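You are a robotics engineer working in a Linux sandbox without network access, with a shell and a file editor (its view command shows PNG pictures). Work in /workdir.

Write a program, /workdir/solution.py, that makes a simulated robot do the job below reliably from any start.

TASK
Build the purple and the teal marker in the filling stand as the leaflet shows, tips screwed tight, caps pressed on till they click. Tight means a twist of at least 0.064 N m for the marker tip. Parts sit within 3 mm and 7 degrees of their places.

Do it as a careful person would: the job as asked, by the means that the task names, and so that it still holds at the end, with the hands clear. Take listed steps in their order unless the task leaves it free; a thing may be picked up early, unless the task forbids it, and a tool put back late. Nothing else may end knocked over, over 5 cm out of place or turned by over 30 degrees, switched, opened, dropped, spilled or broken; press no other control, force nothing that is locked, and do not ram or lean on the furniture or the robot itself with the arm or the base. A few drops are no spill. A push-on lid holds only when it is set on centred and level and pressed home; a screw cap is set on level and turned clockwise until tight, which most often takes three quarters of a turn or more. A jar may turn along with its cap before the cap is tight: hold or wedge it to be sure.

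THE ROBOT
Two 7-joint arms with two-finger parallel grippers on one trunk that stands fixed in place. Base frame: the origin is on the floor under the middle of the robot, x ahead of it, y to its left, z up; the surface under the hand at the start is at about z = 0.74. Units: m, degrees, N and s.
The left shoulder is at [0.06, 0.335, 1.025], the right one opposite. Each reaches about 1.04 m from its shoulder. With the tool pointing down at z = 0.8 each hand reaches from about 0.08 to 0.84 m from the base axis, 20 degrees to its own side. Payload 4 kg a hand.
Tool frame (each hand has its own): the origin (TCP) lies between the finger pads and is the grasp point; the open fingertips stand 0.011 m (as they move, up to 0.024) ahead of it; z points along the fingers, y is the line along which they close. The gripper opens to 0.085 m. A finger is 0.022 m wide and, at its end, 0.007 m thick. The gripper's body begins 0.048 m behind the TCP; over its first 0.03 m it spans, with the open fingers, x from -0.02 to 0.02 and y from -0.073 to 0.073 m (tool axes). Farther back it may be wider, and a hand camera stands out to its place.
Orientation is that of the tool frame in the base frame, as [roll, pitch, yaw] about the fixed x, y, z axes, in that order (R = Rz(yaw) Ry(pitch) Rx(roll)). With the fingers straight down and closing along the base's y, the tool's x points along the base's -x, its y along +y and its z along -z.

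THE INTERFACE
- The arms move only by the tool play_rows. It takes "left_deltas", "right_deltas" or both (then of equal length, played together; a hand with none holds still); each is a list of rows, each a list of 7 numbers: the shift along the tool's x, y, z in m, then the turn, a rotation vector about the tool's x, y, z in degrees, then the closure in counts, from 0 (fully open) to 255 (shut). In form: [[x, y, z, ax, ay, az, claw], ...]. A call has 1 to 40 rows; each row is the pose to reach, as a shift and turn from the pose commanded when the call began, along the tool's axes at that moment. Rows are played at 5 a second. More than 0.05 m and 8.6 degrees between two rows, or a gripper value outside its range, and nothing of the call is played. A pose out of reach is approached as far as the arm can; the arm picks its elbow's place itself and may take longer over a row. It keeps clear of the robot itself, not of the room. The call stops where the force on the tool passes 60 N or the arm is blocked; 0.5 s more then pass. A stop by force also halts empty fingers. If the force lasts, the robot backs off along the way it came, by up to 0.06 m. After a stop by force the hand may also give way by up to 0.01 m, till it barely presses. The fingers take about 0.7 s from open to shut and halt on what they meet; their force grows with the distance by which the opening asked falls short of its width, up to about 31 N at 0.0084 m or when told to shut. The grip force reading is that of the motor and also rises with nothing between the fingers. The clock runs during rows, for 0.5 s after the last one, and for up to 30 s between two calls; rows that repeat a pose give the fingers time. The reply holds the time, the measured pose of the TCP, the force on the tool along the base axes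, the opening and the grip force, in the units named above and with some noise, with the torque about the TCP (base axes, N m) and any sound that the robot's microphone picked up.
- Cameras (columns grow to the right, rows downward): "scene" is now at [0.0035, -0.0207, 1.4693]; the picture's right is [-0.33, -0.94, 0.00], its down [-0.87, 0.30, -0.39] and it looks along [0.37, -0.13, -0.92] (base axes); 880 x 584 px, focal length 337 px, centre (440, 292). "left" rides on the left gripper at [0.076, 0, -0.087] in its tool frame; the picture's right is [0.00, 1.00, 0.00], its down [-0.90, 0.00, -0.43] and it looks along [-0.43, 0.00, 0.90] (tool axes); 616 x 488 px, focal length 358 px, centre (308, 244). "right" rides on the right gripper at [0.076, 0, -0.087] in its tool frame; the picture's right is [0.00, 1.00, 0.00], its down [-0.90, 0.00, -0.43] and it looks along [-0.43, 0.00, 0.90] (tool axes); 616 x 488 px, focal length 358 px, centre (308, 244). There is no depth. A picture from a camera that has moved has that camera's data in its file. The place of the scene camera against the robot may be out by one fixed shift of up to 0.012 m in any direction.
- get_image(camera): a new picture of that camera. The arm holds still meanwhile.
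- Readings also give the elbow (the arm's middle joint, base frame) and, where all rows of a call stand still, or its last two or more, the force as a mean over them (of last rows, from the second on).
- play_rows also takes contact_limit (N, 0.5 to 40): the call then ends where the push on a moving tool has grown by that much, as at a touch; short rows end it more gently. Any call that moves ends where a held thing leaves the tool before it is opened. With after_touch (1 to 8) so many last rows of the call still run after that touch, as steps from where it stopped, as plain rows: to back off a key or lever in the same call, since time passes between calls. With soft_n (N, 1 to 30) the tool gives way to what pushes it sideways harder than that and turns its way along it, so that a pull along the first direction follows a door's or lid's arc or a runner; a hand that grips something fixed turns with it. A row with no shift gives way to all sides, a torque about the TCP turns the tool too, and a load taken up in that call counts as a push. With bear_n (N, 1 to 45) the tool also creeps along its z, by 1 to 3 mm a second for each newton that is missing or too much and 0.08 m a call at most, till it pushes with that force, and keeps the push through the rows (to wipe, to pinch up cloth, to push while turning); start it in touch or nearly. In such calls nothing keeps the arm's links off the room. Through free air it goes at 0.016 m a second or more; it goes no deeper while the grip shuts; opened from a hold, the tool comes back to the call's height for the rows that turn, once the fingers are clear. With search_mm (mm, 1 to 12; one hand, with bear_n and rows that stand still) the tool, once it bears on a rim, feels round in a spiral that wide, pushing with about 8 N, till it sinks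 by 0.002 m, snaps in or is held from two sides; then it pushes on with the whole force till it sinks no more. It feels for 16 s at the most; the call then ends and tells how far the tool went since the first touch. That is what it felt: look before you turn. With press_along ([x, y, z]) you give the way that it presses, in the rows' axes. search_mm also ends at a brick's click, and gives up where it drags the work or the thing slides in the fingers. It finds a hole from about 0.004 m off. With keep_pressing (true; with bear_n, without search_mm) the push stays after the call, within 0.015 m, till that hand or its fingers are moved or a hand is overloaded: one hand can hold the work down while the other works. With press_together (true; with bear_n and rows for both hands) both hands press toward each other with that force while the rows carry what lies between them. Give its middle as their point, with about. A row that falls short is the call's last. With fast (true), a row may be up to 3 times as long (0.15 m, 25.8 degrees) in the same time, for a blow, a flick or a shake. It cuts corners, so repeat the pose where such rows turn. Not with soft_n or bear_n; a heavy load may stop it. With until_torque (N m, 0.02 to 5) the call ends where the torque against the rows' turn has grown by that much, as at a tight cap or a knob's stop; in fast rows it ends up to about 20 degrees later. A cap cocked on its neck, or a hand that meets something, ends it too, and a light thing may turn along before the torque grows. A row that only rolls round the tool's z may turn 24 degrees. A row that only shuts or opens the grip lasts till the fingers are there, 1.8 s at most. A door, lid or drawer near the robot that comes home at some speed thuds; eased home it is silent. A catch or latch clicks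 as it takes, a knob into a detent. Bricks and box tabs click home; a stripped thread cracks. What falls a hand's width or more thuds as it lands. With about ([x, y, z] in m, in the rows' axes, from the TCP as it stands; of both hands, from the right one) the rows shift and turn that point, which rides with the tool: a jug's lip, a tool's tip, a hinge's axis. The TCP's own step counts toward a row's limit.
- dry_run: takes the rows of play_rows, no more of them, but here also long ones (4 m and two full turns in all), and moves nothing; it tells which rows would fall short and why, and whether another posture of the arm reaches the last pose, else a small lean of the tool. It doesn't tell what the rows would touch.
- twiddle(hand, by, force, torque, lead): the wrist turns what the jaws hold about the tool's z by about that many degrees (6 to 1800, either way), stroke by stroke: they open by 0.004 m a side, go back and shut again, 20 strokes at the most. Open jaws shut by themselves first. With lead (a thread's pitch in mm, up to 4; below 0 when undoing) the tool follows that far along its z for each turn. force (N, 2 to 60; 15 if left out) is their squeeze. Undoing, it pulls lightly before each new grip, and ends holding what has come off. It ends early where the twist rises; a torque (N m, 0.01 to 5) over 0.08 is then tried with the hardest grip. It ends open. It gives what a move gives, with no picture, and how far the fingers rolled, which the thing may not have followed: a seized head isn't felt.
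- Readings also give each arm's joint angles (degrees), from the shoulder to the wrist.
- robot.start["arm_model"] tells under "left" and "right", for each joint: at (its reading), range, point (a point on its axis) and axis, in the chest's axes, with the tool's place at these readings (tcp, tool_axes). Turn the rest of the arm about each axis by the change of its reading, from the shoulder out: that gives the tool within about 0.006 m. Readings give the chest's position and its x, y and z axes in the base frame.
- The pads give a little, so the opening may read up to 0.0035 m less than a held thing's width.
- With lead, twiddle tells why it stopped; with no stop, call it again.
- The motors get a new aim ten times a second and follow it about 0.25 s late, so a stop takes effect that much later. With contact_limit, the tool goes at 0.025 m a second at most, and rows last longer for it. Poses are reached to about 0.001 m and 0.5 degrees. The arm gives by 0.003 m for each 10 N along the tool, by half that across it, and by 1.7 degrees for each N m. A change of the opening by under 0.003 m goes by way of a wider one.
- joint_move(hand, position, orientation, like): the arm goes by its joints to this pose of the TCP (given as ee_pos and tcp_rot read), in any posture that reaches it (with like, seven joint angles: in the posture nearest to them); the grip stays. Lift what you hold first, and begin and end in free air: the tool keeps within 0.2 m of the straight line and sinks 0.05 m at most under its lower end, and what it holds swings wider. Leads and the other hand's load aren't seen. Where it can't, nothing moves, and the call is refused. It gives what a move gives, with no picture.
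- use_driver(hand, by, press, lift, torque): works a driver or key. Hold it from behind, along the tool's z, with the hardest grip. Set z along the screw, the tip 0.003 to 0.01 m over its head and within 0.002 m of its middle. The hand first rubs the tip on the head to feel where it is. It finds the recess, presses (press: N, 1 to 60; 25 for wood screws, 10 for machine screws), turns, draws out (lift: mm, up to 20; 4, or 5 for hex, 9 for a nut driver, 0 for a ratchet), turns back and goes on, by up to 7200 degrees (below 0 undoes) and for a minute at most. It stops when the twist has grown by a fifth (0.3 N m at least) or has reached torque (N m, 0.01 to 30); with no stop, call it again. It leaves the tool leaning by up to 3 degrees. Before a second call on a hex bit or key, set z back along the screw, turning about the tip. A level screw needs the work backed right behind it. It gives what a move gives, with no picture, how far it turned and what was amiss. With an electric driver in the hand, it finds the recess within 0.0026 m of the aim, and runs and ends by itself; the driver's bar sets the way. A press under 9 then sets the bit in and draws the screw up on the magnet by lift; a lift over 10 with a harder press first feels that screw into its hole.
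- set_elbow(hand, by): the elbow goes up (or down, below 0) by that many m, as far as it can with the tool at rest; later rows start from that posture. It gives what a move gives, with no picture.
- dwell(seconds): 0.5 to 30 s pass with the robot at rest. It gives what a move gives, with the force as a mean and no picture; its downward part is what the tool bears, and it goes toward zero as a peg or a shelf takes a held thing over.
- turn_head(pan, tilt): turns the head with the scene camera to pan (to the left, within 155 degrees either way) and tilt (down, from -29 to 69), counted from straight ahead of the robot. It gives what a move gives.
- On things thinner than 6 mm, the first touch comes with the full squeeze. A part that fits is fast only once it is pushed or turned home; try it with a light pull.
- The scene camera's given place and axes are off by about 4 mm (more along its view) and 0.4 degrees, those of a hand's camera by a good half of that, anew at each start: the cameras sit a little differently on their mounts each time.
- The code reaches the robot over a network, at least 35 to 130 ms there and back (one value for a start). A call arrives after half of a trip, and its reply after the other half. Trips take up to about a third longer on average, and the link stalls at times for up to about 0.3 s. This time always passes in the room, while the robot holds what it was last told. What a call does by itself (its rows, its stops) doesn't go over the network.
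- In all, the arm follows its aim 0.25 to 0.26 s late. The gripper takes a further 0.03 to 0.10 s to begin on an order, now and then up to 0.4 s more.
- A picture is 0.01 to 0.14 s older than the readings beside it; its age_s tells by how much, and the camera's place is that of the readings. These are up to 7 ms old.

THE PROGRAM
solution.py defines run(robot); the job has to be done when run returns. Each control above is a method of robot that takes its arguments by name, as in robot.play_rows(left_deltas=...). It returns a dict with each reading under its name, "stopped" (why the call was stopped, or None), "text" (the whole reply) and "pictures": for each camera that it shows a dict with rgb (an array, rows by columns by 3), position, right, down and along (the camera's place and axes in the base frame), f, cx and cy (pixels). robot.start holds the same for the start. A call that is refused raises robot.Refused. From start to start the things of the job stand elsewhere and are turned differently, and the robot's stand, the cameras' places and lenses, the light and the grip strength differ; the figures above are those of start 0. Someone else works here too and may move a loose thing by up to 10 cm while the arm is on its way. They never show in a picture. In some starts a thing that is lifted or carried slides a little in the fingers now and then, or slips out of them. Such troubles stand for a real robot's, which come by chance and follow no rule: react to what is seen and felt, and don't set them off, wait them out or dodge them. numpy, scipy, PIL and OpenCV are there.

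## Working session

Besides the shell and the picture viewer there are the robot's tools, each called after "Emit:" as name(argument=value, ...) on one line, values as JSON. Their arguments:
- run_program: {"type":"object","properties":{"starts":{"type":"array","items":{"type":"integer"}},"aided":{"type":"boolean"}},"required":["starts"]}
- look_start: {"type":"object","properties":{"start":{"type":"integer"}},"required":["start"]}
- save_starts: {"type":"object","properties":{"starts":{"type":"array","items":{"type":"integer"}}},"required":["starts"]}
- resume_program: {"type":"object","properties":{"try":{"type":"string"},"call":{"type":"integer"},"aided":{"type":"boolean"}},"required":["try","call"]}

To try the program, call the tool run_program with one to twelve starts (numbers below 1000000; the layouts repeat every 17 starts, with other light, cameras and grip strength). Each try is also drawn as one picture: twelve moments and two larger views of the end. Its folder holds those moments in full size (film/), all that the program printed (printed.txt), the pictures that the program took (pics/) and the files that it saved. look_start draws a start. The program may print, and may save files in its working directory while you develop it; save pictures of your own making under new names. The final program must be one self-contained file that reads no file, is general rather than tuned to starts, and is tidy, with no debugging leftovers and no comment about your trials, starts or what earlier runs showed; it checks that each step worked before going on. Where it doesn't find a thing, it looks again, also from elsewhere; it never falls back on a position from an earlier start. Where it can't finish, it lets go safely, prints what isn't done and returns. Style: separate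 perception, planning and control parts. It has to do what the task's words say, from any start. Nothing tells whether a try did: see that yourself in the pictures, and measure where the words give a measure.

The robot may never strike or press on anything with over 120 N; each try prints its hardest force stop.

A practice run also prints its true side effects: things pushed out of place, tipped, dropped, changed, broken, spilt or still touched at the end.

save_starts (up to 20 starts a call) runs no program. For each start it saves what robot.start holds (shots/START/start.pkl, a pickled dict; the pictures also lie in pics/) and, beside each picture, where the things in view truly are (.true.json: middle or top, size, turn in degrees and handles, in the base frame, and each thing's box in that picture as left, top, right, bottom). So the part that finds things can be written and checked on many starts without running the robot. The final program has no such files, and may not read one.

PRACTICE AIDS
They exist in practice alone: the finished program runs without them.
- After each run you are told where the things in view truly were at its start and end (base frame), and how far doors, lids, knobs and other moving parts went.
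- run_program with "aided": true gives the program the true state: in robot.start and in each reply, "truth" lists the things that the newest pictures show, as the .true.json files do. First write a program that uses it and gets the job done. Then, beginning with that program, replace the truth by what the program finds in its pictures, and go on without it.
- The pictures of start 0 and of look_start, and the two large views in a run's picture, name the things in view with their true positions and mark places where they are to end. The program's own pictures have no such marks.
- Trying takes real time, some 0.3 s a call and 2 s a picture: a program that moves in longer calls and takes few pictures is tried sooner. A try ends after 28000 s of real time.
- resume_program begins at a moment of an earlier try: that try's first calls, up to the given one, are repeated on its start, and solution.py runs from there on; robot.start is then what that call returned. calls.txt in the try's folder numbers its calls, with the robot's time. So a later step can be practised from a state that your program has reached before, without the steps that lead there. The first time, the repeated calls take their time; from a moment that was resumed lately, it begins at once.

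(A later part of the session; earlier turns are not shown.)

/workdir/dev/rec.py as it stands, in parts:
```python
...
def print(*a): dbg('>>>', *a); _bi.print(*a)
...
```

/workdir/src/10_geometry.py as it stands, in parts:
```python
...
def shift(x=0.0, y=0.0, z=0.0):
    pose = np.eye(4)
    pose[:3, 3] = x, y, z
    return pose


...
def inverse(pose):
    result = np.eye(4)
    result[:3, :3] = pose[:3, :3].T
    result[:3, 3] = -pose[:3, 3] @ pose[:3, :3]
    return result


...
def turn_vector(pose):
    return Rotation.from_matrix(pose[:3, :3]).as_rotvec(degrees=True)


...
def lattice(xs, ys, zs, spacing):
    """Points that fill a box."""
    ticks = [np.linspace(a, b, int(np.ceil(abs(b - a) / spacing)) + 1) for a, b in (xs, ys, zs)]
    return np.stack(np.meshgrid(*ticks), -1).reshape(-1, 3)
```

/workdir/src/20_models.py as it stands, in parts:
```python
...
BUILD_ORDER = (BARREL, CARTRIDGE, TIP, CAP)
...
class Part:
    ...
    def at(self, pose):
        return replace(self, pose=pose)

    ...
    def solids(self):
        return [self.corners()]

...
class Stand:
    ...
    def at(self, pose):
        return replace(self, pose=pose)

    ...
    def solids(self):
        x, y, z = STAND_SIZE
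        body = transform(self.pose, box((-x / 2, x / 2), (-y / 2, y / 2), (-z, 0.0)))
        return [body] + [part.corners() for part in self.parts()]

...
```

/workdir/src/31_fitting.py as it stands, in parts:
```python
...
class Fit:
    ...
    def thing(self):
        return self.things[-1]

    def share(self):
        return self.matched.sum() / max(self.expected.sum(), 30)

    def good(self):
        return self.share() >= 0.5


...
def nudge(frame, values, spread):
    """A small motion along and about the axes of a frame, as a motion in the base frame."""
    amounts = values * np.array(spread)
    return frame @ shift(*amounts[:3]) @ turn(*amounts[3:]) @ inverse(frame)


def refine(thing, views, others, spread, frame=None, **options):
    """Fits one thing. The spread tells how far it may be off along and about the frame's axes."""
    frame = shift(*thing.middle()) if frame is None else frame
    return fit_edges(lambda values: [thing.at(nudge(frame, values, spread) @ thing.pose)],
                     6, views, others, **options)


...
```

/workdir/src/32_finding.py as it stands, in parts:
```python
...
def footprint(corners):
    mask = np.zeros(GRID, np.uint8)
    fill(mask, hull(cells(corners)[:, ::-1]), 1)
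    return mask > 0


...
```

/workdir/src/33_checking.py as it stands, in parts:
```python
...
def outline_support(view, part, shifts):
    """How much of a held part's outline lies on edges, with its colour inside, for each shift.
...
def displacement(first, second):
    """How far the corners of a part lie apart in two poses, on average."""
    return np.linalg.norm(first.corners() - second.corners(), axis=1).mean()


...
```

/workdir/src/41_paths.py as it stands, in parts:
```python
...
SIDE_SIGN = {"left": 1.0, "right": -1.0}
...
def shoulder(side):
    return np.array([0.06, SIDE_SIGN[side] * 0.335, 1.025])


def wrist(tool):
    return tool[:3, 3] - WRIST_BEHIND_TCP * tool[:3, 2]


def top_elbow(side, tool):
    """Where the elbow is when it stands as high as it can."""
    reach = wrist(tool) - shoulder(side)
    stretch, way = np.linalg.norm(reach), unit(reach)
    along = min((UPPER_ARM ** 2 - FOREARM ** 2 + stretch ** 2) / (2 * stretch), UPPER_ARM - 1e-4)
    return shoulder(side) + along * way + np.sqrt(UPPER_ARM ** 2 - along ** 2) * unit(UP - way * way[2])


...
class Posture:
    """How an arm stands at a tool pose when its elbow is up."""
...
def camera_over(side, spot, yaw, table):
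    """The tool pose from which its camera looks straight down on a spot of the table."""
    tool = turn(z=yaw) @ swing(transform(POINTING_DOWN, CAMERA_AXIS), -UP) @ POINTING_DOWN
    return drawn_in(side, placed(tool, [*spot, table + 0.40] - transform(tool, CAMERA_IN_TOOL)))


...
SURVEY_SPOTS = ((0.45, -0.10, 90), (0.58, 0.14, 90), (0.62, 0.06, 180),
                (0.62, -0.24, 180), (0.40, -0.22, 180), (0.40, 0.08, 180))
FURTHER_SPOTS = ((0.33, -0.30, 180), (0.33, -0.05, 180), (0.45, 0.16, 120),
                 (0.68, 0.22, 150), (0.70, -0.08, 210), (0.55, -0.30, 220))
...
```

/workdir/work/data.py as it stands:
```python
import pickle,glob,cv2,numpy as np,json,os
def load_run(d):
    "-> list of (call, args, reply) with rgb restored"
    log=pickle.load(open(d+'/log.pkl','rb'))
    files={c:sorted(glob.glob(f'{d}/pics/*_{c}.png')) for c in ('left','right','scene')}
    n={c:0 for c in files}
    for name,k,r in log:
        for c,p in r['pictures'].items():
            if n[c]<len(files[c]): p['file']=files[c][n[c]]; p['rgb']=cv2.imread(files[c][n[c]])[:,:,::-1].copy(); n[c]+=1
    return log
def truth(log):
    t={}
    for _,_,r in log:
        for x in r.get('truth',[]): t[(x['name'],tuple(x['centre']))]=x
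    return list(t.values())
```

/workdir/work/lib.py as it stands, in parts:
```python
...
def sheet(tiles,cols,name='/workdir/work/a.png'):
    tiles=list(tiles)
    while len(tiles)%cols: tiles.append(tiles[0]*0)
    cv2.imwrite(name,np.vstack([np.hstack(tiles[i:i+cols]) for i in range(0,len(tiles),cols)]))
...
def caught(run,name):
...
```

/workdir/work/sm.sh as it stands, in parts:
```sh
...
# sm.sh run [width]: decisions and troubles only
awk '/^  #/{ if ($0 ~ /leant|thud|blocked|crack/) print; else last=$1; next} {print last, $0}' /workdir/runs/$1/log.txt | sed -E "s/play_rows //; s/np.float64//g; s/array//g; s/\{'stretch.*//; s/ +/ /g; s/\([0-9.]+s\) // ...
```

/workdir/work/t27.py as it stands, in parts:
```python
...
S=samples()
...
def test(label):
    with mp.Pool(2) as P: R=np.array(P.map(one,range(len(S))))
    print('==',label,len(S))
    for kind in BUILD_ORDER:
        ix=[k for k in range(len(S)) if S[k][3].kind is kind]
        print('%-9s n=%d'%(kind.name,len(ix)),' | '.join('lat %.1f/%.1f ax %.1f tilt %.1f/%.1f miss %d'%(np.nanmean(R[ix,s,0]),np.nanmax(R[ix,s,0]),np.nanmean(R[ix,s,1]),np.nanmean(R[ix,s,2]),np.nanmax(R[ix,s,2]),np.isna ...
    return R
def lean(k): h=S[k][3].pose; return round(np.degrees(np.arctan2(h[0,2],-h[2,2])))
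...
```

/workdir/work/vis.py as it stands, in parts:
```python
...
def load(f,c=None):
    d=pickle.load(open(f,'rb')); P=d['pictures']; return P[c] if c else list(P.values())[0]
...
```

```bash
cd /workdir/work; cat > t28.py <<'E'
from t27 import *
SRC='''
def track_held(view):
    pads = view.tool @ shift(z=0.012)
    part = view.load.at(view.tool @ view.load.pose)

    def moved(amounts):
        return part.at(nudge(pads, amounts, 1.0) @ part.pose)

    def merit(trial):
        return (outline_support(view, trial, np.zeros((1, 3)))[0]
                - PRIOR * np.log1p(displacement(part, trial) / 0.001))

    def fitted(amounts):
        return refine(part, [view], (), SPREAD, frame=pads, reaches=(), sharp=(3, 2, 1.5),
                      start=amounts / SPREAD)

    shifts = lattice((-0.012, 0.012), (0.0, 0.0), (-0.012, 0.018), 0.0006)
    guesses = []
    for angle in range(-30, 31, 2):
        supports = outline_support(view, moved(np.r_[0, 0, 0, 0, angle, 0]), shifts @ pads[:3, :3].T)
        guesses.append(np.r_[shifts[np.argmax(supports)], 0, angle, 0])
    guesses.sort(key=lambda amounts: -merit(moved(amounts)))
    fit = max(map(fitted, [np.zeros(6), *guesses[:6]]),
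              key=lambda trial: merit(trial.thing) + trial.share() / 2)
    return part.at(inverse(view.tool) @ fit.thing.pose) if fit.good() else None
'''
exec(SRC,vars(lib))
for sp,pr in (((0.0008,1.0),0.05),((0.0004,0.5),0.05),((0.0004,0.5),0.09)):
    lib.SPREAD=np.array([sp[0],0.0003,sp[0],0.2,sp[1],0.2]); lib.PRIOR=pr
    R=test(str((sp,pr)))
    print([(k,lean(k),R[k,:,0].round(1).tolist()) for k in range(len(S)) if not np.all(R[k,:2,0]<[1.2,2.8])])
E
time python t28.py
```

```text
== ((0.0008, 1.0), 0.05) 65
barrel    n=28 lat 0.8/4.5 ax 0.3 tilt 0.6/3.3 miss 0 | lat 0.8/4.3 ax 0.6 tilt 0.7/3.4 miss 1 | lat 1.6/6.4 ax 1.0 tilt 1.6/5.4 miss 4
cartridge n=13 lat 0.4/0.6 ax 0.2 tilt 0.2/0.5 miss 0 | lat 0.8/2.1 ax 1.0 tilt 0.6/2.2 miss 0 | lat 1.9/7.5 ax 3.0 tilt 2.3/7.4 miss 2
tip       n=13 lat 0.4/0.6 ax 0.5 tilt 0.3/0.7 miss 0 | lat 0.3/0.9 ax 0.7 tilt 0.5/1.4 miss 0 | lat 1.0/3.1 ax 1.4 tilt 2.2/7.4 miss 1
cap       n=11 lat 0.2/0.4 ax 0.2 tilt 0.6/1.2 miss 0 | lat 0.4/1.1 ax 0.9 tilt 1.0/1.9 miss 0 | lat 1.2/4.0 ax 2.0 tilt 3.5/6.5 miss 1
[(0, 70, [4.5, 4.3, nan]), (42, 55, [3.0, nan, 3.1]), (43, -90, [1.6, 0.1, 2.9]), (45, 55, [2.4, 2.2, 2.5])]
== ((0.0004, 0.5), 0.05) 65
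barrel    n=28 lat 0.3/0.9 ax 0.2 tilt 0.3/0.6 miss 0 | lat 2.0/6.4 ax 0.9 tilt 1.6/4.0 miss 9 | lat 4.7/9.2 ax 2.0 tilt 3.0/6.1 miss 23
cartridge n=13 lat 0.3/0.6 ax 0.1 tilt 0.2/0.4 miss 0 | lat 3.1/5.9 ax 2.0 tilt 2.3/3.6 miss 5 | lat 2.8/7.6 ax 4.3 tilt 4.7/6.4 miss 9
tip       n=13 lat 0.3/0.6 ax 0.2 tilt 0.2/0.4 miss 0 | lat 0.8/3.0 ax 1.4 tilt 1.4/3.4 miss 2 | lat 3.0/3.0 ax 5.3 tilt 1.0/1.0 miss 12
cap       n=11 lat 0.2/0.4 ax 0.2 tilt 0.3/0.5 miss 0 | lat 0.8/2.6 ax 1.7 tilt 1.7/3.2 miss 2 | lat 0.7/0.9 ax 5.0 tilt 3.7/5.0 miss 9
[(0, 70, [0.3, nan, nan]), (1, -55, [0.2, nan, 5.6]), (2, 55, [0.1, 6.4, nan]), (4, 12, [0.1, nan, nan]), (9, 55, [0.4, nan, nan]), (10, -55, [0.2, nan, nan]), (11, 12, [0.4, 5.6, nan]), (12, 24, [0.3, nan, nan]), (13, 0, [0.3, nan, nan]), (19, -55, [0.6, 4.9, 2.4]), (20, 12, [0.1, nan, nan]), (21, -35, [0.2, 3.8, 7.6]), (25, 12, [0.0, nan, nan]), (28, 70, [0.2, nan, nan]), (30, 12, [0.2, nan, nan]), (33, 90, [0.1, nan, nan]), (35, 12, [0.5, nan, nan]), (37, 0, [0.3, nan, 3.0]), (39, -12, [0.2, nan, nan]), (42, 55, [0.2, nan, nan]), (43, -90, [0.9, nan, nan]), (44, 90, [0.4, 5.3, nan]), (45, 55, [0.4, nan, nan]), (46, 90, [0.3, 3.5, nan]), (47, -55, [0.1, 4.2, nan]), (50, -35, [0.3, 3.1, 0.1]), (51, -35, [0.4, 3.3, 0.7]), (52, 12, [0.6, 3.0, nan]), (60, 12, [0.5, 5.9, nan])]
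== ((0.0004, 0.5), 0.09) 65
barrel    n=28 lat 0.3/0.9 ax 0.2 tilt 0.3/0.6 miss 0 | lat 2.0/6.4 ax 0.9 tilt 1.6/4.0 miss 8 | lat 4.7/9.2 ax 2.0 tilt 3.0/6.1 miss 23
cartridge n=13 lat 0.3/0.6 ax 0.1 tilt 0.2/0.3 miss 0 | lat 3.1/5.9 ax 2.0 tilt 2.2/3.6 miss 5 | lat 2.8/7.6 ax 4.3 tilt 4.7/6.4 miss 9
tip       n=13 lat 0.3/0.6 ax 0.2 tilt 0.2/0.4 miss 0 | lat 0.8/3.0 ax 1.3 tilt 1.5/3.4 miss 3 | lat 3.0/3.0 ax 5.3 tilt 1.0/1.0 miss 12
cap       n=11 lat 0.2/0.4 ax 0.2 tilt 0.3/0.5 miss 0 | lat 0.8/2.6 ax 1.7 tilt 1.7/3.2 miss 2 | lat 0.7/0.9 ax 5.0 tilt 3.7/5.0 miss 9
[(0, 70, [0.3, nan, nan]), (1, -55, [0.2, nan, 5.6]), (2, 55, [0.1, 6.4, nan]), (4, 12, [0.1, nan, nan]), (10, -55, [0.2, nan, nan]), (11, 12, [0.4, 5.6, nan]), (12, 24, [0.3, nan, nan]), (13, 0, [0.3, nan, nan]), (19, -55, [0.6, 4.9, 2.4]), (20, 12, [0.1, nan, nan]), (21, -35, [0.2, 3.8, 7.6]), (25, 12, [0.0, nan, nan]), (28, 70, [0.2, nan, nan]), (30, 12, [0.2, nan, nan]), (33, 90, [0.1, nan, nan]), (35, 12, [0.5, nan, nan]), (37, 0, [0.3, nan, 3.0]), (39, -12, [0.2, nan, nan]), (42, 55, [0.2, nan, nan]), (43, -90, [0.9, nan, nan]), (44, 90, [0.4, 5.3, nan]), (45, 55, [0.5, nan, nan]), (46, 90, [0.3, 3.5, nan]), (47, -55, [0.1, 4.2, nan]), (50, -35, [0.3, 3.1, 0.1]), (51, -35, [0.4, 3.3, 0.6]), (52, 12, [0.6, 3.0, nan]), (60, 12, [0.5, 5.9, nan]), (62, 0, [0.3, nan, nan])]
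real	4m20.800s
user	7m49.889s
sys	0m1.843s
```

```bash
cd /workdir/work; cat > t28.py <<'E'
from t27 import *
SRC='''
def cands(view):
    pads = view.tool @ shift(z=0.012)
    part = view.load.at(view.tool @ view.load.pose)

    def moved(amounts):
        return part.at(nudge(pads, amounts, 1.0) @ part.pose)

    def support(trial): return outline_support(view, trial, np.zeros((1, 3)))[0]
    def merit(trial):
        return support(trial) - 0.05 * np.log1p(displacement(part, trial) / 0.001)

    def fitted(amounts,k):
        play = 0.0003 + displacement(part, moved(amounts)) / k
        spread = np.array([play, 0.0003, play, 0.2, 1000 * play, 0.2])
        return refine(part, [view], (), spread, frame=pads, reaches=(), sharp=(3, 2, 1.5),
                      start=amounts / spread)

    shifts = lattice((-0.012, 0.012), (0.0, 0.0), (-0.012, 0.018), 0.0006)
    guesses = []
    for angle in range(-30, 31, 2):
        supports = outline_support(view, moved(np.r_[0, 0, 0, 0, angle, 0]), shifts @ pads[:3, :3].T)
        guesses.append(np.r_[shifts[np.argmax(supports)], 0, angle, 0])
    guesses.sort(key=lambda amounts: -merit(moved(amounts)))
    fits=[fitted(np.zeros(6),1)]+[fitted(g,k) for k in (2,4) for g in guesses[:6]]
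    return [(inverse(view.tool) @ f.thing.pose, support(f.thing), f.share(), displacement(part,f.thing)) for f in fits]
'''
exec(SRC,vars(lib))
def one(k):
    run,i,v,base=S[k]; rng=np.random.default_rng(k); out=[]
    for size in (0,0.5,1,1,2):
        a=rng.uniform(0,2*np.pi); m=np.r_[0.003*np.cos(a),0,0.003*np.sin(a),0,rng.uniform(-3.5,3.5),0]*size
        v.load=base.at(nudge(shift(z=0.012),m,1.0)@base.pose); row=[]
        for pose,su,sh,d in lib.cands(v):
            e=inverse(base.pose)@pose; row.append([1e3*np.hypot(*e[:2,3]),1e3*abs(e[2,3]),np.linalg.norm(turn_vector(e)),su,sh,d*1e3])
        out.append(row)
    return out
with mp.Pool(2) as P: R=np.array(P.map(one,range(len(S))))
np.savez('cands.npz',R=R,kind=[BUILD_ORDER.index(s[3].kind) for s in S],lean=[lean(k) for k in range(len(S))])
E
time python t28.py; cat > t29.py <<'E'
import numpy as np
Z=np.load('cands.npz'); R=Z['R']
np.set_printoptions(precision=2,suppress=True,linewidth=200)
def ev(cols,w,pr,lin,bonus):
    X=R[:,:,[0]+cols]; sc=X[...,3]+w*X[...,4]-pr*np.log1p(X[...,5])-lin*X[...,5]; sc[:,:,0]+=bonus
    B=np.take_along_axis(X,sc.argmax(2)[:,:,None,None],2)[:,:,0]
    return B
res=[]
for name,cols in (('k2',list(range(1,7))),('k4',list(range(7,13))),('both',list(range(1,13)))):
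  for w in (0,0.5,1):
    for pr in (0,0.05,0.1):
      for lin in (0,0.01,0.02):
        for bonus in (0,0.05,0.1,0.15):
            B=ev(cols,w,pr,lin,bonus); bad=(B[...,0]>1.5)|(B[...,2]>3)|(B[...,4]<0.5)
            res.append((bad[:,0].mean()*5+bad[:,1:4].mean()+0.3*bad[:,4].mean(),name,w,pr,lin,bonus,bad.sum(0),B[...,0].mean(0),B[...,0].max(0)))
res.sort(key=lambda r:r[0])
for r in res[:10]: print(*r)
E
python t29.py
```

```text
0.2405128205128205 both 0.5 0.1 0 0.05 [ 1  3  9 10 11] [0.25 0.92 0.89 0.99 1.11] [ 0.77 25.1  17.05 15.36 25.07]
0.24564102564102563 k4 0 0 0.02 0 [ 1  4  7 12 11] [0.36 0.51 0.84 0.95 0.91] [ 4.5   4.52 16.94 15.07  9.87]
0.24974358974358973 both 0.5 0.1 0.01 0.05 [ 1  3  8 11 13] [0.25 0.56 0.69 1.01 0.92] [ 0.77  4.54  4.07 15.07 11.04]
0.2553846153846154 both 0.5 0 0.02 0.1 [ 1  4 10 10 12] [0.25 0.61 0.91 0.98 0.91] [ 0.94  4.54 17.05 15.07 11.04]
0.25743589743589745 k2 0 0 0.02 0.05 [ 1  4 14 10  8] [0.24 0.6  1.   0.92 0.74] [ 0.65  4.53 17.05 15.36  9.87]
0.25743589743589745 k2 0 0.05 0.01 0.05 [ 1  4 14 10  8] [0.24 0.6  1.01 0.92 0.73] [ 0.65  4.53 17.05 15.36  9.87]
0.26 k4 1 0.05 0.02 0.1 [ 1  4  9 11 13] [0.3  0.59 0.68 0.82 0.96] [ 2.95  4.52  4.07  6.71 11.04]
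0.26 both 0.5 0.05 0.02 0.1 [ 1  3  9 12 13] [0.25 0.57 0.73 1.08 0.91] [ 0.77  4.54  4.07 15.07 11.04]
0.2605128205128205 both 0.5 0.05 0.01 0.1 [ 1  4  9 12 12] [0.25 0.96 0.93 1.04 0.92] [ 0.94 25.1  17.05 15.36 11.04]
0.261025641025641 k4 0 0 0.02 0.05 [ 1  3 11 12 11] [0.24 0.54 0.93 0.99 0.91] [ 0.65  4.52 16.94 15.07  9.87]
real	2m55.459s
user	5m9.725s
sys	0m1.082s
```

```bash
cd /workdir/work; cat >> t29.py <<'E'
print()
print('nominal share, unslid',np.sort(R[:,0,0,4])[:8]); 
for name,cols in (('k2',list(range(1,7))),('k4',list(range(7,13))),('mix',[1,2,3,7,8,9,10,11,12])):
  for thr in (0.4,0.5):
    X=R[:,:,[0]+cols]; sc=X[...,3]+0.5*X[...,4]-0.1*np.log1p(X[...,5])-0.01*X[...,5]-10*(X[...,4]<thr); sc[:,:,0]+=0.05
    B=np.take_along_axis(X,sc.argmax(2)[:,:,None,None],2)[:,:,0]
    print(name,thr,'lat>1.5',(B[...,0]>1.5).sum(0),'lat>3',(B[...,0]>3).sum(0),'tilt>3',(B[...,2]>3).sum(0),'none',(B[...,4]<thr).sum(0),B[...,0].mean(0),B[...,0].max(0))
print([(int(Z['kind'][k]),int(Z['lean'][k]),B[k,:,0].round(1).tolist()) for k in range(len(B)) if B[k,:4,0].max()>2])
E
python t29.py | tail -9
```

```text
nominal share, unslid [0.46 0.51 0.52 0.53 0.56 0.56 0.57 0.6 ]
k2 0.4 lat>1.5 [ 0  4 10 11  9] lat>3 [0 2 4 3 4] tilt>3 [0 3 3 5 8] none [0 0 0 0 0] [0.25 0.95 0.98 1.01 0.89] [ 0.94 25.1  17.05 15.36 11.14]
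k2 0.5 lat>1.5 [ 1  4 10 11  9] lat>3 [1 2 4 4 4] tilt>3 [0 3 3 4 8] none [0 0 0 0 0] [0.3  0.95 0.98 1.02 0.89] [ 3.02 25.1  17.05 15.36 11.14]
k4 0.4 lat>1.5 [ 0  3  7 12  9] lat>3 [0 1 3 4 4] tilt>3 [0 1 4 5 7] none [0 0 0 0 0] [0.25 0.57 0.7  1.06 0.95] [ 0.77  4.52  4.07 15.07 11.04]
k4 0.5 lat>1.5 [ 1  3  7 12  9] lat>3 [0 1 3 5 4] tilt>3 [0 1 4 4 7] none [0 0 0 0 0] [0.3  0.57 0.7  1.07 0.95] [ 2.95  4.52  4.07 15.07 11.04]
mix 0.4 lat>1.5 [ 0  3  7 11  9] lat>3 [0 1 3 3 4] tilt>3 [0 2 2 6 8] none [0 0 0 0 0] [0.25 0.57 0.69 1.   0.92] [ 0.77  4.54  4.07 15.07 11.04]
mix 0.5 lat>1.5 [ 1  3  7 11  9] lat>3 [0 1 3 4 4] tilt>3 [0 2 2 5 8] none [0 0 0 0 0] [0.3  0.57 0.69 1.01 0.92] [ 2.95  4.54  4.07 15.07 11.04]
[(0, 70, [0.2, 4.5, 0.7, 4.6, 4.6]), (0, -55, [0.1, 0.2, 3.3, 0.4, 0.7]), (0, 55, [0.4, 0.5, 2.1, 0.4, 0.3]), (1, 12, [0.4, 2.0, 0.4, 0.4, 0.4]), (1, 24, [0.3, 0.2, 0.2, 15.1, 11.0]), (1, -35, [0.2, 1.9, 4.1, 1.9, 1.9]), (0, 70, [0.2, 0.4, 0.4, 4.1, 4.3]), (0, 55, [2.9, 0.5, 3.1, 3.0, 3.2]), (0, -90, [0.4, 1.4, 2.3, 2.1, 1.9]), (0, 55, [0.4, 0.6, 2.4, 2.3, 2.5]), (0, 55, [0.6, 0.6, 0.6, 2.1, 0.6])]
```

```bash
cd /workdir; f(){ grep -E "^  #($2) " runs/$1/log.txt | sed -E "s/play_rows //; s/'press_along': \[[^]]*\]//; s/ J \[.*E \[[^]]*\]//" | cut -c1-${3:-210}; }; f 016_start4 "24[5-8]" 330; f 016_start2 "14[4-8]|17[1-3]" 330;  cat > work/t21.py <<'E'
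from lib import *
tiles=[]
for i,(views,table,known),r in caught('016_start6','map_clutter')[1:4]:
    H=r.astype(np.float32); im=cv2.applyColorMap((np.clip(H/0.06,0,1)*255).astype(np.uint8),cv2.COLORMAP_JET); im[H==0]=255
    for t in known:
        for c in t.solids(): im[footprint(c)]=(0,0,0)
    tiles.append(cv2.resize(im[70:270,100:300][::-1,::-1],None,fx=2,fy=2,interpolation=cv2.INTER_NEAREST))
sheet(tiles,3)
E
cd work; python t21.py
```

```text
  #245 t=547.5 r 2  [0.5015, 0.0201, 0.8676] [-179.5, 0.8, 77.9] F [0.2, 0.4, -0.6] w 0.023  
  #246 t=549.1 r 5 {'contact_limit': 10.0} [0.5032, 0.0208, 0.8622] [179.9, 1.3, 77.9] F [-0.9, -0.5, 4.7] w 0.023  
  #247 t=565.9 r 8 {'bear_n': 6, , 'search_mm': 4} [0.4984, 0.0211, 0.8589] [178.5, 1.4, 77.1] F [1.4, -5.3, 8.5] w 0.0227  ['the right tool went since the first touch: [-0.0048, 0.0007, -0.0036]']
  #248 t=567.7 r 3  [0.4986, 0.0207, 0.8589] [178.6, 1.3, 77.1] F [0.1, 0.0, 0.0] w 0.0373  
  #144 t=278.8 r 27 {'contact_limit': 10.0} [0.5476, 0.0168, 0.9214] [-180.0, 41.3, -81.3] F [1.2, -0.4, 0.6] w 0.0122 stopped in row 7 (right hand): the force on the tool changed by as much as was asked; the commanded pose now lies on the row's line, as far along as the tool got ["stopped in row 7 (right hand): the force on the
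  #145 dwell t=279.9 r 0 {'seconds': 0.5} [0.5477, 0.0169, 0.9214] [179.1, 41.0, -81.8] F [0.0, 0.6, 0.1] w 0.0122  
  #146 t=297.1 r 8 {'bear_n': 6, , 'search_mm': 4} [0.5491, 0.0172, 0.9212] [179.4, 41.4, -82.5] F [-0.7, -0.9, 6.1] w 0.0122  ['the right tool went since the first touch: [0.0007, 0.0002, -0.0005]']
  #147 t=298.6 r 25 {'contact_limit': 10.0} [0.5489, 0.0169, 0.9212] [179.7, 41.3, -81.3] F [0.6, 0.0, 0.9] w 0.0122 stopped in row 5 (right hand): the force on the tool changed by as much as was asked; the commanded pose now lies on the row's line, as far along as the tool got ["stopped in row 5 (right hand): the force on the t
  #148 dwell t=299.7 r 0 {'seconds': 0.5} [0.549, 0.0169, 0.9212] [179.7, 41.3, -81.3] F [0.5, 0.2, 0.9] w 0.0122  
  #171 t=346.7 r 26 {'contact_limit': 10.0} [0.548, 0.0161, 0.9208] [-179.7, 43.9, -81.0] F [-0.7, 0.2, 1.2] w 0.0122 stopped in row 6 (right hand): the force on the tool changed by as much as was asked; the commanded pose now lies on the row's line, as far along as the tool got ["stopped in row 6 (right hand): the force on the 
  #172 dwell t=347.8 r 0 {'seconds': 0.5} [0.5469, 0.0163, 0.9206] [-179.7, 43.9, -81.0] F [0.1, 0.5, -0.3] w 0.0122  
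  #173 t=358.4 r 8 {'bear_n': 6, , 'search_mm': 4} [0.5465, 0.0213, 0.8707] [179.8, 42.4, -81.7] F [0.1, 1.5, 0.6] w 0.0122  ['the right tool went since the first touch: [-0.0011, 0.0052, -0.0499]']
```

View /workdir/work/a.png

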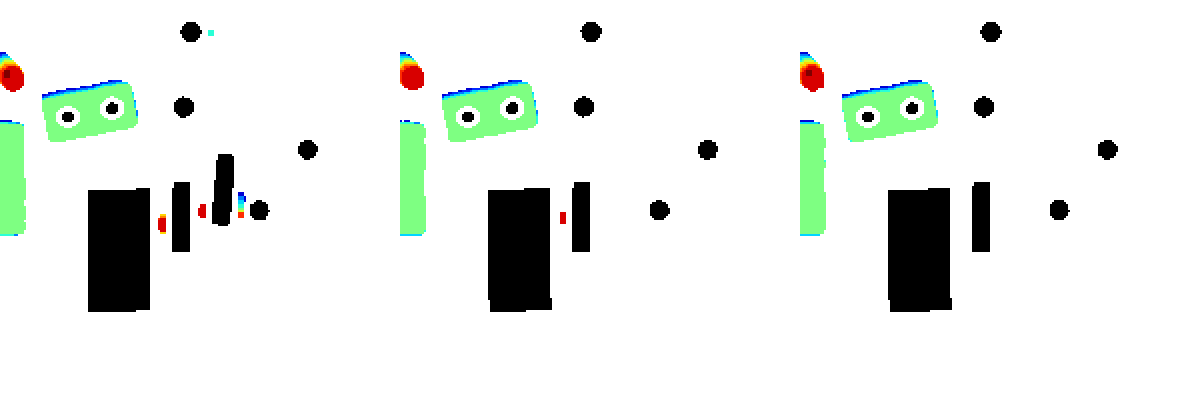

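```bash
cd /workdir; for s in 2 3 4 6 7; do grep -E "E \[[-0-9.]+, -?0\.(39|4)" runs/016_start$s/log.txt | sed -E "s/play_rows //; s/F \[.*J/J/" | cut -c1-150 | sed "s/^/$s/"; done; cat > work/t30.py <<'E'
from lib import *
for side in ('right',):
    for x,y,yaw in (*SURVEY_SPOTS,*FURTHER_SPOTS):
        t=camera_over(side,(x,y),SIDE_SIGN[side]*yaw,0.74); w=wrist(t)-shoulder(side)
        print(side,(x,y,yaw),'tool',t[:3,3],'wrist out %.2f up %.2f'%(np.hypot(*w[:2]),w[2]),'elbow',top_elbow(side,t),{k:round(float(v),2) for k,v in vars(Posture.at(side,t)).items()})
for x,y,yaw in (*SURVEY_SPOTS,*FURTHER_SPOTS):
    t=camera_over('left',(x,y),yaw,0.74); w=wrist(t)-shoulder('left'); print((x,y,yaw),'%.2f'%np.hypot(*w[:2]),'%.2f'%Posture.at('left',t).room,end='; ')
E
cd work; python t30.py
```

```text
2  #3 t=10.9 r 16  [0.4503, -0.1311, 1.0283] [180.0, -25.5, 89.9] J [-30, 24, -56, 97, -5, 59, 71] E [0.2, -0.42, 1.41]  
2  #81 t=166.3 r 14  [0.4615, -0.1311, 0.8772] [-179.7, -35.0, 134.7] J [-14, 50, -39, 85, -2, 69, 118] E [0.37, -0.41, 1.3]  
2  #159 t=321.4 r 10  [0.3692, -0.2206, 1.0277] [-179.9, -25.6, 0.1] J [52, -12, 16, 126, 25, 47, -49] E [0.01, -0.4, 1.44]  
3  #3 t=10.8 r 16  [0.4499, -0.1312, 1.0288] [-179.9, -25.3, 90.1] J [-22, 20, -43, 97, -12, 60, 78] E [0.18, -0.39, 1.42]  
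3  #95 t=178.4 r 10  [0.3695, -0.2193, 1.0272] [179.7, -25.4, 0.1] J [54, -12, 17, 126, 25, 47, -50] E [0.01, -0.4, 1.44]  
3  #118 t=225.0 l 15  [0.4565, 0.1649, 0.9503] [173.4, -22.3, -95.5] J [-21, 32, -42, 96, -2, 61, 81] E [0.26, 0.41, 1.38]  
4  #86 t=171.9 r 10  [0.3696, -0.2216, 1.0282] [-180.0, -25.6, -0.2] J [45, -11, 11, 126, 23, 46, -47] E [0.01, -0.39, 1.44]  
6  #12 t=23.5 r 10  [0.3665, -0.2198, 1.0314] [179.7, -25.6, -0.2] J [38, -11, 4, 125, 21, 47, -46] E [-0.0, -0.39, 1.44]  
6  #42 t=89.6 r 14  [0.4447, -0.1316, 0.8771] [-179.9, -34.9, 135.0] J [-12, 47, -35, 89, -6, 67, 121] E [0.36, -0.4, 1.32]  
6  #77 t=148.9 r 10  [0.3687, -0.2184, 1.0256] [179.9, -25.8, -0.1] J [53, -12, 16, 126, 26, 46, -51] E [0.01, -0.4, 1.44]  
6  #83 t=165.6 r 16  [0.4483, -0.1314, 1.0301] [179.6, -25.8, 90.2] J [-23, 19, -44, 98, -13, 60, 78] E [0.18, -0.39, 1.42]  
6  #119 t=230.8 r 29  [0.513, -0.0261, 0.9143] [-137.8, -21.9, 34.6] J [-19, 53, -52, 90, -10, 46, 33] E [0.37, -0.45, 1.28]  
7  #11 t=23.2 r 10  [0.3664, -0.2202, 1.0304] [-179.8, -25.8, -0.1] J [39, -12, 5, 126, 21, 46, -45] E [-0.0, -0.39, 1.44]  
7  #90 t=172.6 r 28  [0.509, 0.0023, 0.9162] [-138.8, -22.8, 31.9] J [-13, 48, -45, 94, -21, 41, 38] E [0.36, -0.41, 1.31]  
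7  #92 t=178.5 r 16  [0.5628, 0.0093, 0.8659] [179.9, -55.0, 85.8] J [-11, 55, -35, 97, -54, 32, 125] E [0.39, -0.4, 1.27]  
right (0.45, -0.1, 90) tool [ 0.45  -0.131  1.029] wrist out 0.40 up 0.28 elbow [ 0.166 -0.316  1.432] {'stretch': 0.49, 'twist': 27.95, 'bend': 64.87, 'roll': 91.4, 'room': 0.36}
right (0.58, 0.14, 90) tool [0.58  0.109 1.029] wrist out 0.61 up 0.28 elbow [ 0.311 -0.185  1.328] {'stretch': 0.67, 'twist': 22.66, 'bend': 73.92, 'roll': 63.12, 'room': 0.36}
right (0.62, 0.06, 180) tool [0.589 0.06  1.029] wrist out 0.56 up 0.28 elbow [ 0.236 -0.159  1.364] {'stretch': 0.63, 'twist': -20.07, 'bend': 62.65, 'roll': -51.56, 'room': 0.28}
right (0.62, -0.24, 180) tool [ 0.589 -0.24   1.029] wrist out 0.41 up 0.28 elbow [ 0.173 -0.308  1.429] {'stretch': 0.5, 'twist': -8.53, 'bend': 42.77, 'roll': -18.52, 'room': 0.35}
right (0.4, -0.22, 180) tool [ 0.369 -0.22   1.029] wrist out 0.21 up 0.28 elbow [-0.004 -0.377  1.439] {'stretch': 0.35, 'twist': -19.4, 'bend': 45.39, 'roll': -44.52, 'room': 0.32}
right (0.4, 0.08, 180) tool [0.369 0.08  1.029] wrist out 0.45 up 0.28 elbow [ 0.12  -0.192  1.416] {'stretch': 0.53, 'twist': -26.68, 'bend': 62.18, 'roll': -78.12, 'room': 0.23}
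right (0.33, -0.3, 180) tool [ 0.299 -0.3    1.029] wrist out 0.11 up 0.28 elbow [-0.12  -0.395  1.401] {'stretch': 0.3, 'twist': -10.38, 'bend': 49.01, 'roll': -23.55, 'room': 0.34}
right (0.33, -0.05, 180) tool [ 0.299 -0.05   1.029] wrist out 0.30 up 0.28 elbow [ 0.067 -0.315  1.445] {'stretch': 0.42, 'twist': -28.42, 'bend': 58.17, 'roll': -83.66, 'room': 0.17}
right (0.45, 0.16, 120) tool [0.434 0.133 1.029] wrist out 0.47 up 0.28 elbow [ 0.172 -0.207  1.41 ] {'stretch': 0.55, 'twist': 6.61, 'bend': 46.25, 'roll': 14.64, 'room': 0.27}
right (0.68, 0.22, 150) tool [0.646 0.197 1.029] wrist out 0.66 up 0.28 elbow [ 0.31  -0.087  1.256] {'stretch': 0.72, 'twist': -6.51, 'bend': 74.95, 'roll': -15.03, 'room': 0.32}
right (0.7, -0.08, 210) tool [ 0.673 -0.064  1.029] wrist out 0.60 up 0.28 elbow [ 0.298 -0.174  1.332] {'stretch': 0.66, 'twist': -23.66, 'bend': 75.19, 'roll': -68.16, 'room': 0.34}
right (0.55, -0.3, 220) tool [ 0.526 -0.28   1.029] wrist out 0.39 up 0.28 elbow [ 0.155 -0.298  1.433] {'stretch': 0.48, 'twist': -26.87, 'bend': 56.68, 'roll': -74.17, 'room': 0.34}
(0.45, -0.1, 90) 0.47 0.31; (0.58, 0.14, 90) 0.52 0.42; (0.62, 0.06, 180) 0.48 0.31; (0.62, -0.24, 180) 0.66 0.26; (0.4, -0.22, 180) 0.58 0.16; (0.4, 0.08, 180) 0.31 0.25; (0.33, -0.3, 180) 0.64 0.11; (0.33, -0.05, 180) 0.40 0.17; (0.45, 0.16, 120) 0.31 0.34; (0.68, 0.22, 150) 0.48 0.40; (0.7, -0.08, 210) 0.66 0.32; (0.55, -0.3, 220) 0.66 0.22; 
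```

```bash
cd /workdir && wc -l src/*.py dev/*.py && cat src/10_geometry.py src/20_models.py
```

```text
  116 src/10_geometry.py
  225 src/20_models.py
  144 src/30_pictures.py
  244 src/31_fitting.py
  159 src/32_finding.py
  135 src/33_checking.py
  198 src/41_paths.py
  185 src/42_planning.py
  132 src/50_arm.py
  359 src/60_job.py
   71 dev/hooks.py
   35 dev/rec.py
   22 dev/survey.py
 2025 total
"""Builds the purple and the teal marker in the filling stand.

The file has five parts: geometry, models of the things and of the hand, perception (what is
where), planning (how to take, carry and set it), and control (the arms and the job itself).
Poses are 4 x 4 matrices in the base frame; lengths are in metres and angles in degrees.
"""
import itertools
from contextlib import suppress
from dataclasses import dataclass, replace
from functools import cached_property

import cv2
import numpy as np
from scipy.ndimage import median_filter
from scipy.optimize import least_squares
from scipy.spatial.transform import Rotation

# ======================================================================================
# Geometry
# ======================================================================================

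UP = np.array([0.0, 0.0, 1.0])
POINTING_DOWN = np.diag([-1.0, 1.0, -1.0, 1.0])


def unit(vector):
    return vector / max(np.linalg.norm(vector), 1e-12)


def cross(a, b):
    return np.array([a[1] * b[2] - a[2] * b[1], a[2] * b[0] - a[0] * b[2], a[0] * b[1] - a[1] * b[0]])


def wrap(angle):
    return (angle + 180.0) % 360.0 - 180.0


def angle_about(axis, first, second):
    """The angle from one vector to another, about an axis square to both."""
    return np.degrees(np.arctan2(cross(first, second) @ axis, first @ second))


def shift(x=0.0, y=0.0, z=0.0):
    pose = np.eye(4)
    pose[:3, 3] = x, y, z
    return pose


def turn(x=0.0, y=0.0, z=0.0):
    """The turn by a rotation vector."""
    pose = np.eye(4)
    pose[:3, :3] = cv2.Rodrigues(np.radians([x, y, z]))[0]
    return pose


def swing(start, end):
    """The shortest turn that takes one unit vector to another."""
    axis = cross(start, end)
    return turn(*unit(axis) * np.degrees(np.arctan2(np.linalg.norm(axis), start @ end)))


def inverse(pose):
    result = np.eye(4)
    result[:3, :3] = pose[:3, :3].T
    result[:3, 3] = -pose[:3, 3] @ pose[:3, :3]
    return result


def transform(pose, points):
    return np.asarray(points) @ pose[:3, :3].T + pose[:3, 3]


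def placed(pose, position):
    """The same orientation at another position."""
    result = pose.copy()
    result[:3, 3] = position
    return result


def raised(pose, height):
    return shift(z=height) @ pose


def turn_vector(pose):
    return Rotation.from_matrix(pose[:3, :3]).as_rotvec(degrees=True)


def gap(first, second):
    """The distance and the angle between two poses."""
    step = inverse(first) @ second
    return np.linalg.norm(step[:3, 3]), np.linalg.norm(turn_vector(step))


def blend(first, second, share):
    step = inverse(first) @ second
    return first @ shift(*step[:3, 3] * share) @ turn(*turn_vector(step) * share)


def heading(vector):
    return np.degrees(np.arctan2(vector[1], vector[0]))


def box(xs, ys, zs):
    return np.array(list(itertools.product(xs, ys, zs)), float)


def lathe(*profile, sides=32):
    """The corners of a body of revolution about z, from (radius, height) pairs."""
    angles = np.arange(sides) * 2 * np.pi / sides
    return np.array([[r * np.cos(a), r * np.sin(a), z] for r, z in profile for a in angles])


def lattice(xs, ys, zs, spacing):
    """Points that fill a box."""
    ticks = [np.linspace(a, b, int(np.ceil(abs(b - a) / spacing)) + 1) for a, b in (xs, ys, zs)]
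    return np.stack(np.meshgrid(*ticks), -1).reshape(-1, 3)


# ======================================================================================
# Models of the things and of the hand
# ======================================================================================

COLOURS = ("purple", "teal")
NOMINAL_TABLE = 0.74


def other_colour(colour):
    return COLOURS[1 - COLOURS.index(colour)]


@dataclass(frozen=True, eq=False)
class Kind:
    """A kind of part. Its frame lies in the middle of its foot, with z along its axis.
    Heights in the marker count from the stand's top."""
    name: str
    width: float
    length: float
    mouth: float       # height of the rim that its foot has to pass
    landing: float     # height of its foot where it comes to rest when set in
    seat: float        # height of its foot in the finished marker
    guard: float       # how low the fingertips may go there
    front: float       # how near to its foot the fingers take it
    waist: float       # where they take it only to lay it elsewhere
    spins: tuple       # turns about its axis that make no difference
    pieces: tuple      # convex pieces: (corners, whether the piece has the marker's colour)


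ANY_SPIN = tuple(range(0, 360, 15))
BARREL = Kind(
    "barrel", width=0.021, length=0.086, mouth=0.0, landing=-0.030, seat=-0.030, guard=0.003,
    front=0.036, waist=0.040, spins=(0, 90, 180, 270), pieces=(
        (np.vstack([box((-half, half), (-half, half), (z,)) for half, z in
                    ((0.0093, 0.0), (0.0105, 0.0012), (0.0104, 0.0757))]), True),
        (lathe((0.0084, 0.0757), (0.0084, 0.085), (0.0077, 0.086)), True)))
CARTRIDGE = Kind(
    "cartridge", width=0.012, length=0.088, mouth=0.056, landing=-0.018, seat=-0.018, guard=0.059,
    front=0.062, waist=0.044, spins=ANY_SPIN, pieces=(
        (lathe((0.0043, 0.0), (0.00605, 0.0017), (0.00605, 0.008)), False),
        (lathe((0.00605, 0.008), (0.00605, 0.080)), True),
        (lathe((0.00605, 0.080), (0.00605, 0.0863), (0.0043, 0.088)), False)))
TIP = Kind(
    "tip", width=0.0233, length=0.055, mouth=0.056, landing=0.052, seat=0.0463, guard=0.049,
    front=0.005, waist=0.014, spins=ANY_SPIN, pieces=(
        (lathe((0.01165, 0.0), (0.01165, 0.027), (0.0102, 0.0284)), True),
        (lathe((0.008, 0.0284), (0.008, 0.038), (0.0045, 0.046)), False),
        (lathe((0.0025, 0.046), (0.0025, 0.054), sides=12), True)))
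CAP = Kind(
    "cap", width=0.0226, length=0.033, mouth=0.082, landing=0.0745, seat=0.0745, guard=0.076,
    front=0.007, waist=0.016, spins=ANY_SPIN, pieces=(
        (lathe((0.0113, 0.0), (0.0113, 0.0318)), True),
        (lathe((0.0113, 0.0318), (0.0103, 0.033)), True)))
THREAD_PITCH = 0.002
BUILD_ORDER = (BARREL, CARTRIDGE, TIP, CAP)

# The stand's frame lies in the middle of its top, with x from the purple to the teal socket.
STAND_SIZE = (0.150, 0.075, 0.038)
SOCKET_X = {"purple": -0.040, "teal": 0.040}
PATCHES = {colour: box((x - 0.016, x + 0.016), (-0.034, -0.017), (0.0004,))
           for colour, x in SOCKET_X.items()}
BLOCK_HEIGHT = 0.028
BLOCK_FLOOR = 0.006
LEAFLET_SLOPE = 1.5


@dataclass(frozen=True, eq=False)
class Piece:
    """A convex piece of a thing, in the base frame."""
    corners: np.ndarray
    colour: str
    coloured: bool              # whether it has that colour or is black or white
    buried: float = -np.inf     # the height at which it disappears in a hole


@dataclass(frozen=True, eq=False)
class Part:
    kind: Kind
    colour: str
    pose: np.ndarray
    bare: tuple = (0.0, 1.0)    # the stretch of its axis that no other thing covers

    def __str__(self):
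        return f"{self.colour} {self.kind.name}"

    @property
    def key(self):
        return self.kind, self.colour

    def at(self, pose):
        return replace(self, pose=pose)

    def pieces(self):
        """The pieces that show."""
        pieces = []
        buried = self.pose[2, 3] + self.bare[0] if self.bare[0] else -np.inf
        for corners, coloured in self.kind.pieces:
            heights = np.minimum(np.maximum(corners[:, 2], self.bare[0]), self.bare[1])
            if np.ptp(heights) > 0.001:
                pieces.append(Piece(transform(self.pose, np.c_[corners[:, :2], heights]),
                                    self.colour, coloured, buried))
        return pieces

    def corners(self):
        return transform(self.pose, np.vstack([corners for corners, _ in self.kind.pieces]))

    def solids(self):
        return [self.corners()]

    def middle(self):
        return transform(self.pose, UP * self.kind.length / 2)

    def lying(self):
        return abs(self.pose[2, 2]) < 0.7


def stacked(parts):
    """The parts of a marker, each cut down to what shows of it."""
    result = []
    for index, part in enumerate(parts):
        sunk = part.kind.mouth - part.kind.seat if part.kind in (BARREL, CARTRIDGE) else 0.0
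        covers = [(inverse(part.pose) @ above.pose)[2, 3]
                  for above in parts[index + 1:] if above.kind in (TIP, CAP)]
        result.append(replace(part, bare=(sunk, min(covers, default=1.0))))
    return result


@dataclass(frozen=True, eq=False)
class Stand:
    pose: np.ndarray
    built: tuple = ()           # the parts that stand in it, with poses in its own frame

    def at(self, pose):
        return replace(self, pose=pose)

    def marker(self, colour):
        return [part.at(self.pose @ part.pose) for part in self.built if part.colour == colour]

    def with_marker(self, colour, parts):
        return replace(self, built=(
            *(part for part in self.built if part.colour != colour),
            *(part.at(inverse(self.pose) @ part.pose) for part in stacked(parts))))

    def seat(self, kind, colour):
        """A part as it sits in the finished marker."""
        barrel = self.marker(colour)[:1] if kind is not BARREL else []
        base = barrel[0].pose if barrel else self.pose @ shift(x=SOCKET_X[colour], z=BARREL.seat)
        return Part(kind, colour, base @ shift(z=kind.seat - BARREL.seat))

    def height_of(self, part):
        return part.pose[2, 3] - self.pose[2, 3]

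    def parts(self):
        return [part for colour in COLOURS for part in self.marker(colour)]

    def pieces(self):
        return ([Piece(transform(self.pose, PATCHES[colour]), colour, True) for colour in COLOURS]
                + [piece for part in self.parts() for piece in part.pieces()])

    def solids(self):
        x, y, z = STAND_SIZE
        body = transform(self.pose, box((-x / 2, x / 2), (-y / 2, y / 2), (-z, 0.0)))
        return [body] + [part.corners() for part in self.parts()]

    def middle(self):
        return self.pose[:3, 3]


@dataclass
class Scene:
    """What is known about the table."""
    table: float
    clutter: np.ndarray         # how high unknown things may stand over the table
    stand: Stand | None
    loose: dict                 # the parts that lie about, by (kind, colour)

    def things(self, without=None):
        stands = [self.stand] if self.stand else []
        return stands + [part for key, part in self.loose.items() if key != without]


FULL_OPENING = 0.0853
PAD_HALF_WIDTH = 0.011
CAMERA_IN_TOOL = np.array([0.076, 0.0, -0.087])
CAMERA_AXIS = np.array([-0.431, 0.0, 0.902])
WRIST_BEHIND_TCP = 0.31


def fingertip_reach(opening):
    """How far the fingertips stand ahead of the TCP."""
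    return np.sqrt(0.0575 ** 2 - (opening / 2 - 0.0057) ** 2) - 0.033


def finger_boxes(opening):
    """The pads and their links, as (x, y, z) ranges in the tool frame."""
    tip, inner = fingertip_reach(opening), opening / 2
    one_side = [((-0.011, 0.011), (inner, inner + 0.007), (tip - 0.018, tip)),
                ((-0.011, 0.011), (inner, inner + 0.013), (tip - 0.038, tip - 0.018)),
                ((-0.019, 0.019), (inner, inner + 0.021), (tip - 0.046, tip - 0.037)),
                ((-0.019, 0.019), (inner, inner + 0.033), (-0.048, tip - 0.045)),
                ((-0.020, 0.020), (0.006, 0.073), (-0.078, -0.048))]
    return one_side + [(xs, (-ys[1], -ys[0]), zs) for xs, ys, zs in one_side]


def fingertips(opening):
    """The front corners of the pads, in the tool frame."""
    return box((-PAD_HALF_WIDTH, PAD_HALF_WIDTH), (-opening / 2, opening / 2),
               (fingertip_reach(opening),))


HAND_BODY = np.vstack([
    lattice((-0.038, 0.038), (-0.066, 0.066), (-0.100, -0.076), 0.012),
    lattice((0.055, 0.097), (-0.020, 0.020), (-0.108, -0.066), 0.010),
    lattice((-0.078, -0.035), (-0.022, 0.022), (-0.125, -0.085), 0.012),
    lattice((0.040, 0.088), (-0.048, 0.048), (-0.178, -0.132), 0.016),
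    lathe(*[(0.047, -z) for z in np.arange(0.10, 0.37, 0.02)], sides=16)])


def hand_points(opening):
    """Points all over the hand and the wrist, in the tool frame."""
    fingers = [lattice(*ranges, 0.006 if ranges[0][1] < 0.015 else 0.011)
               for ranges in finger_boxes(opening)]
    return np.vstack(fingers + [HAND_BODY])
```

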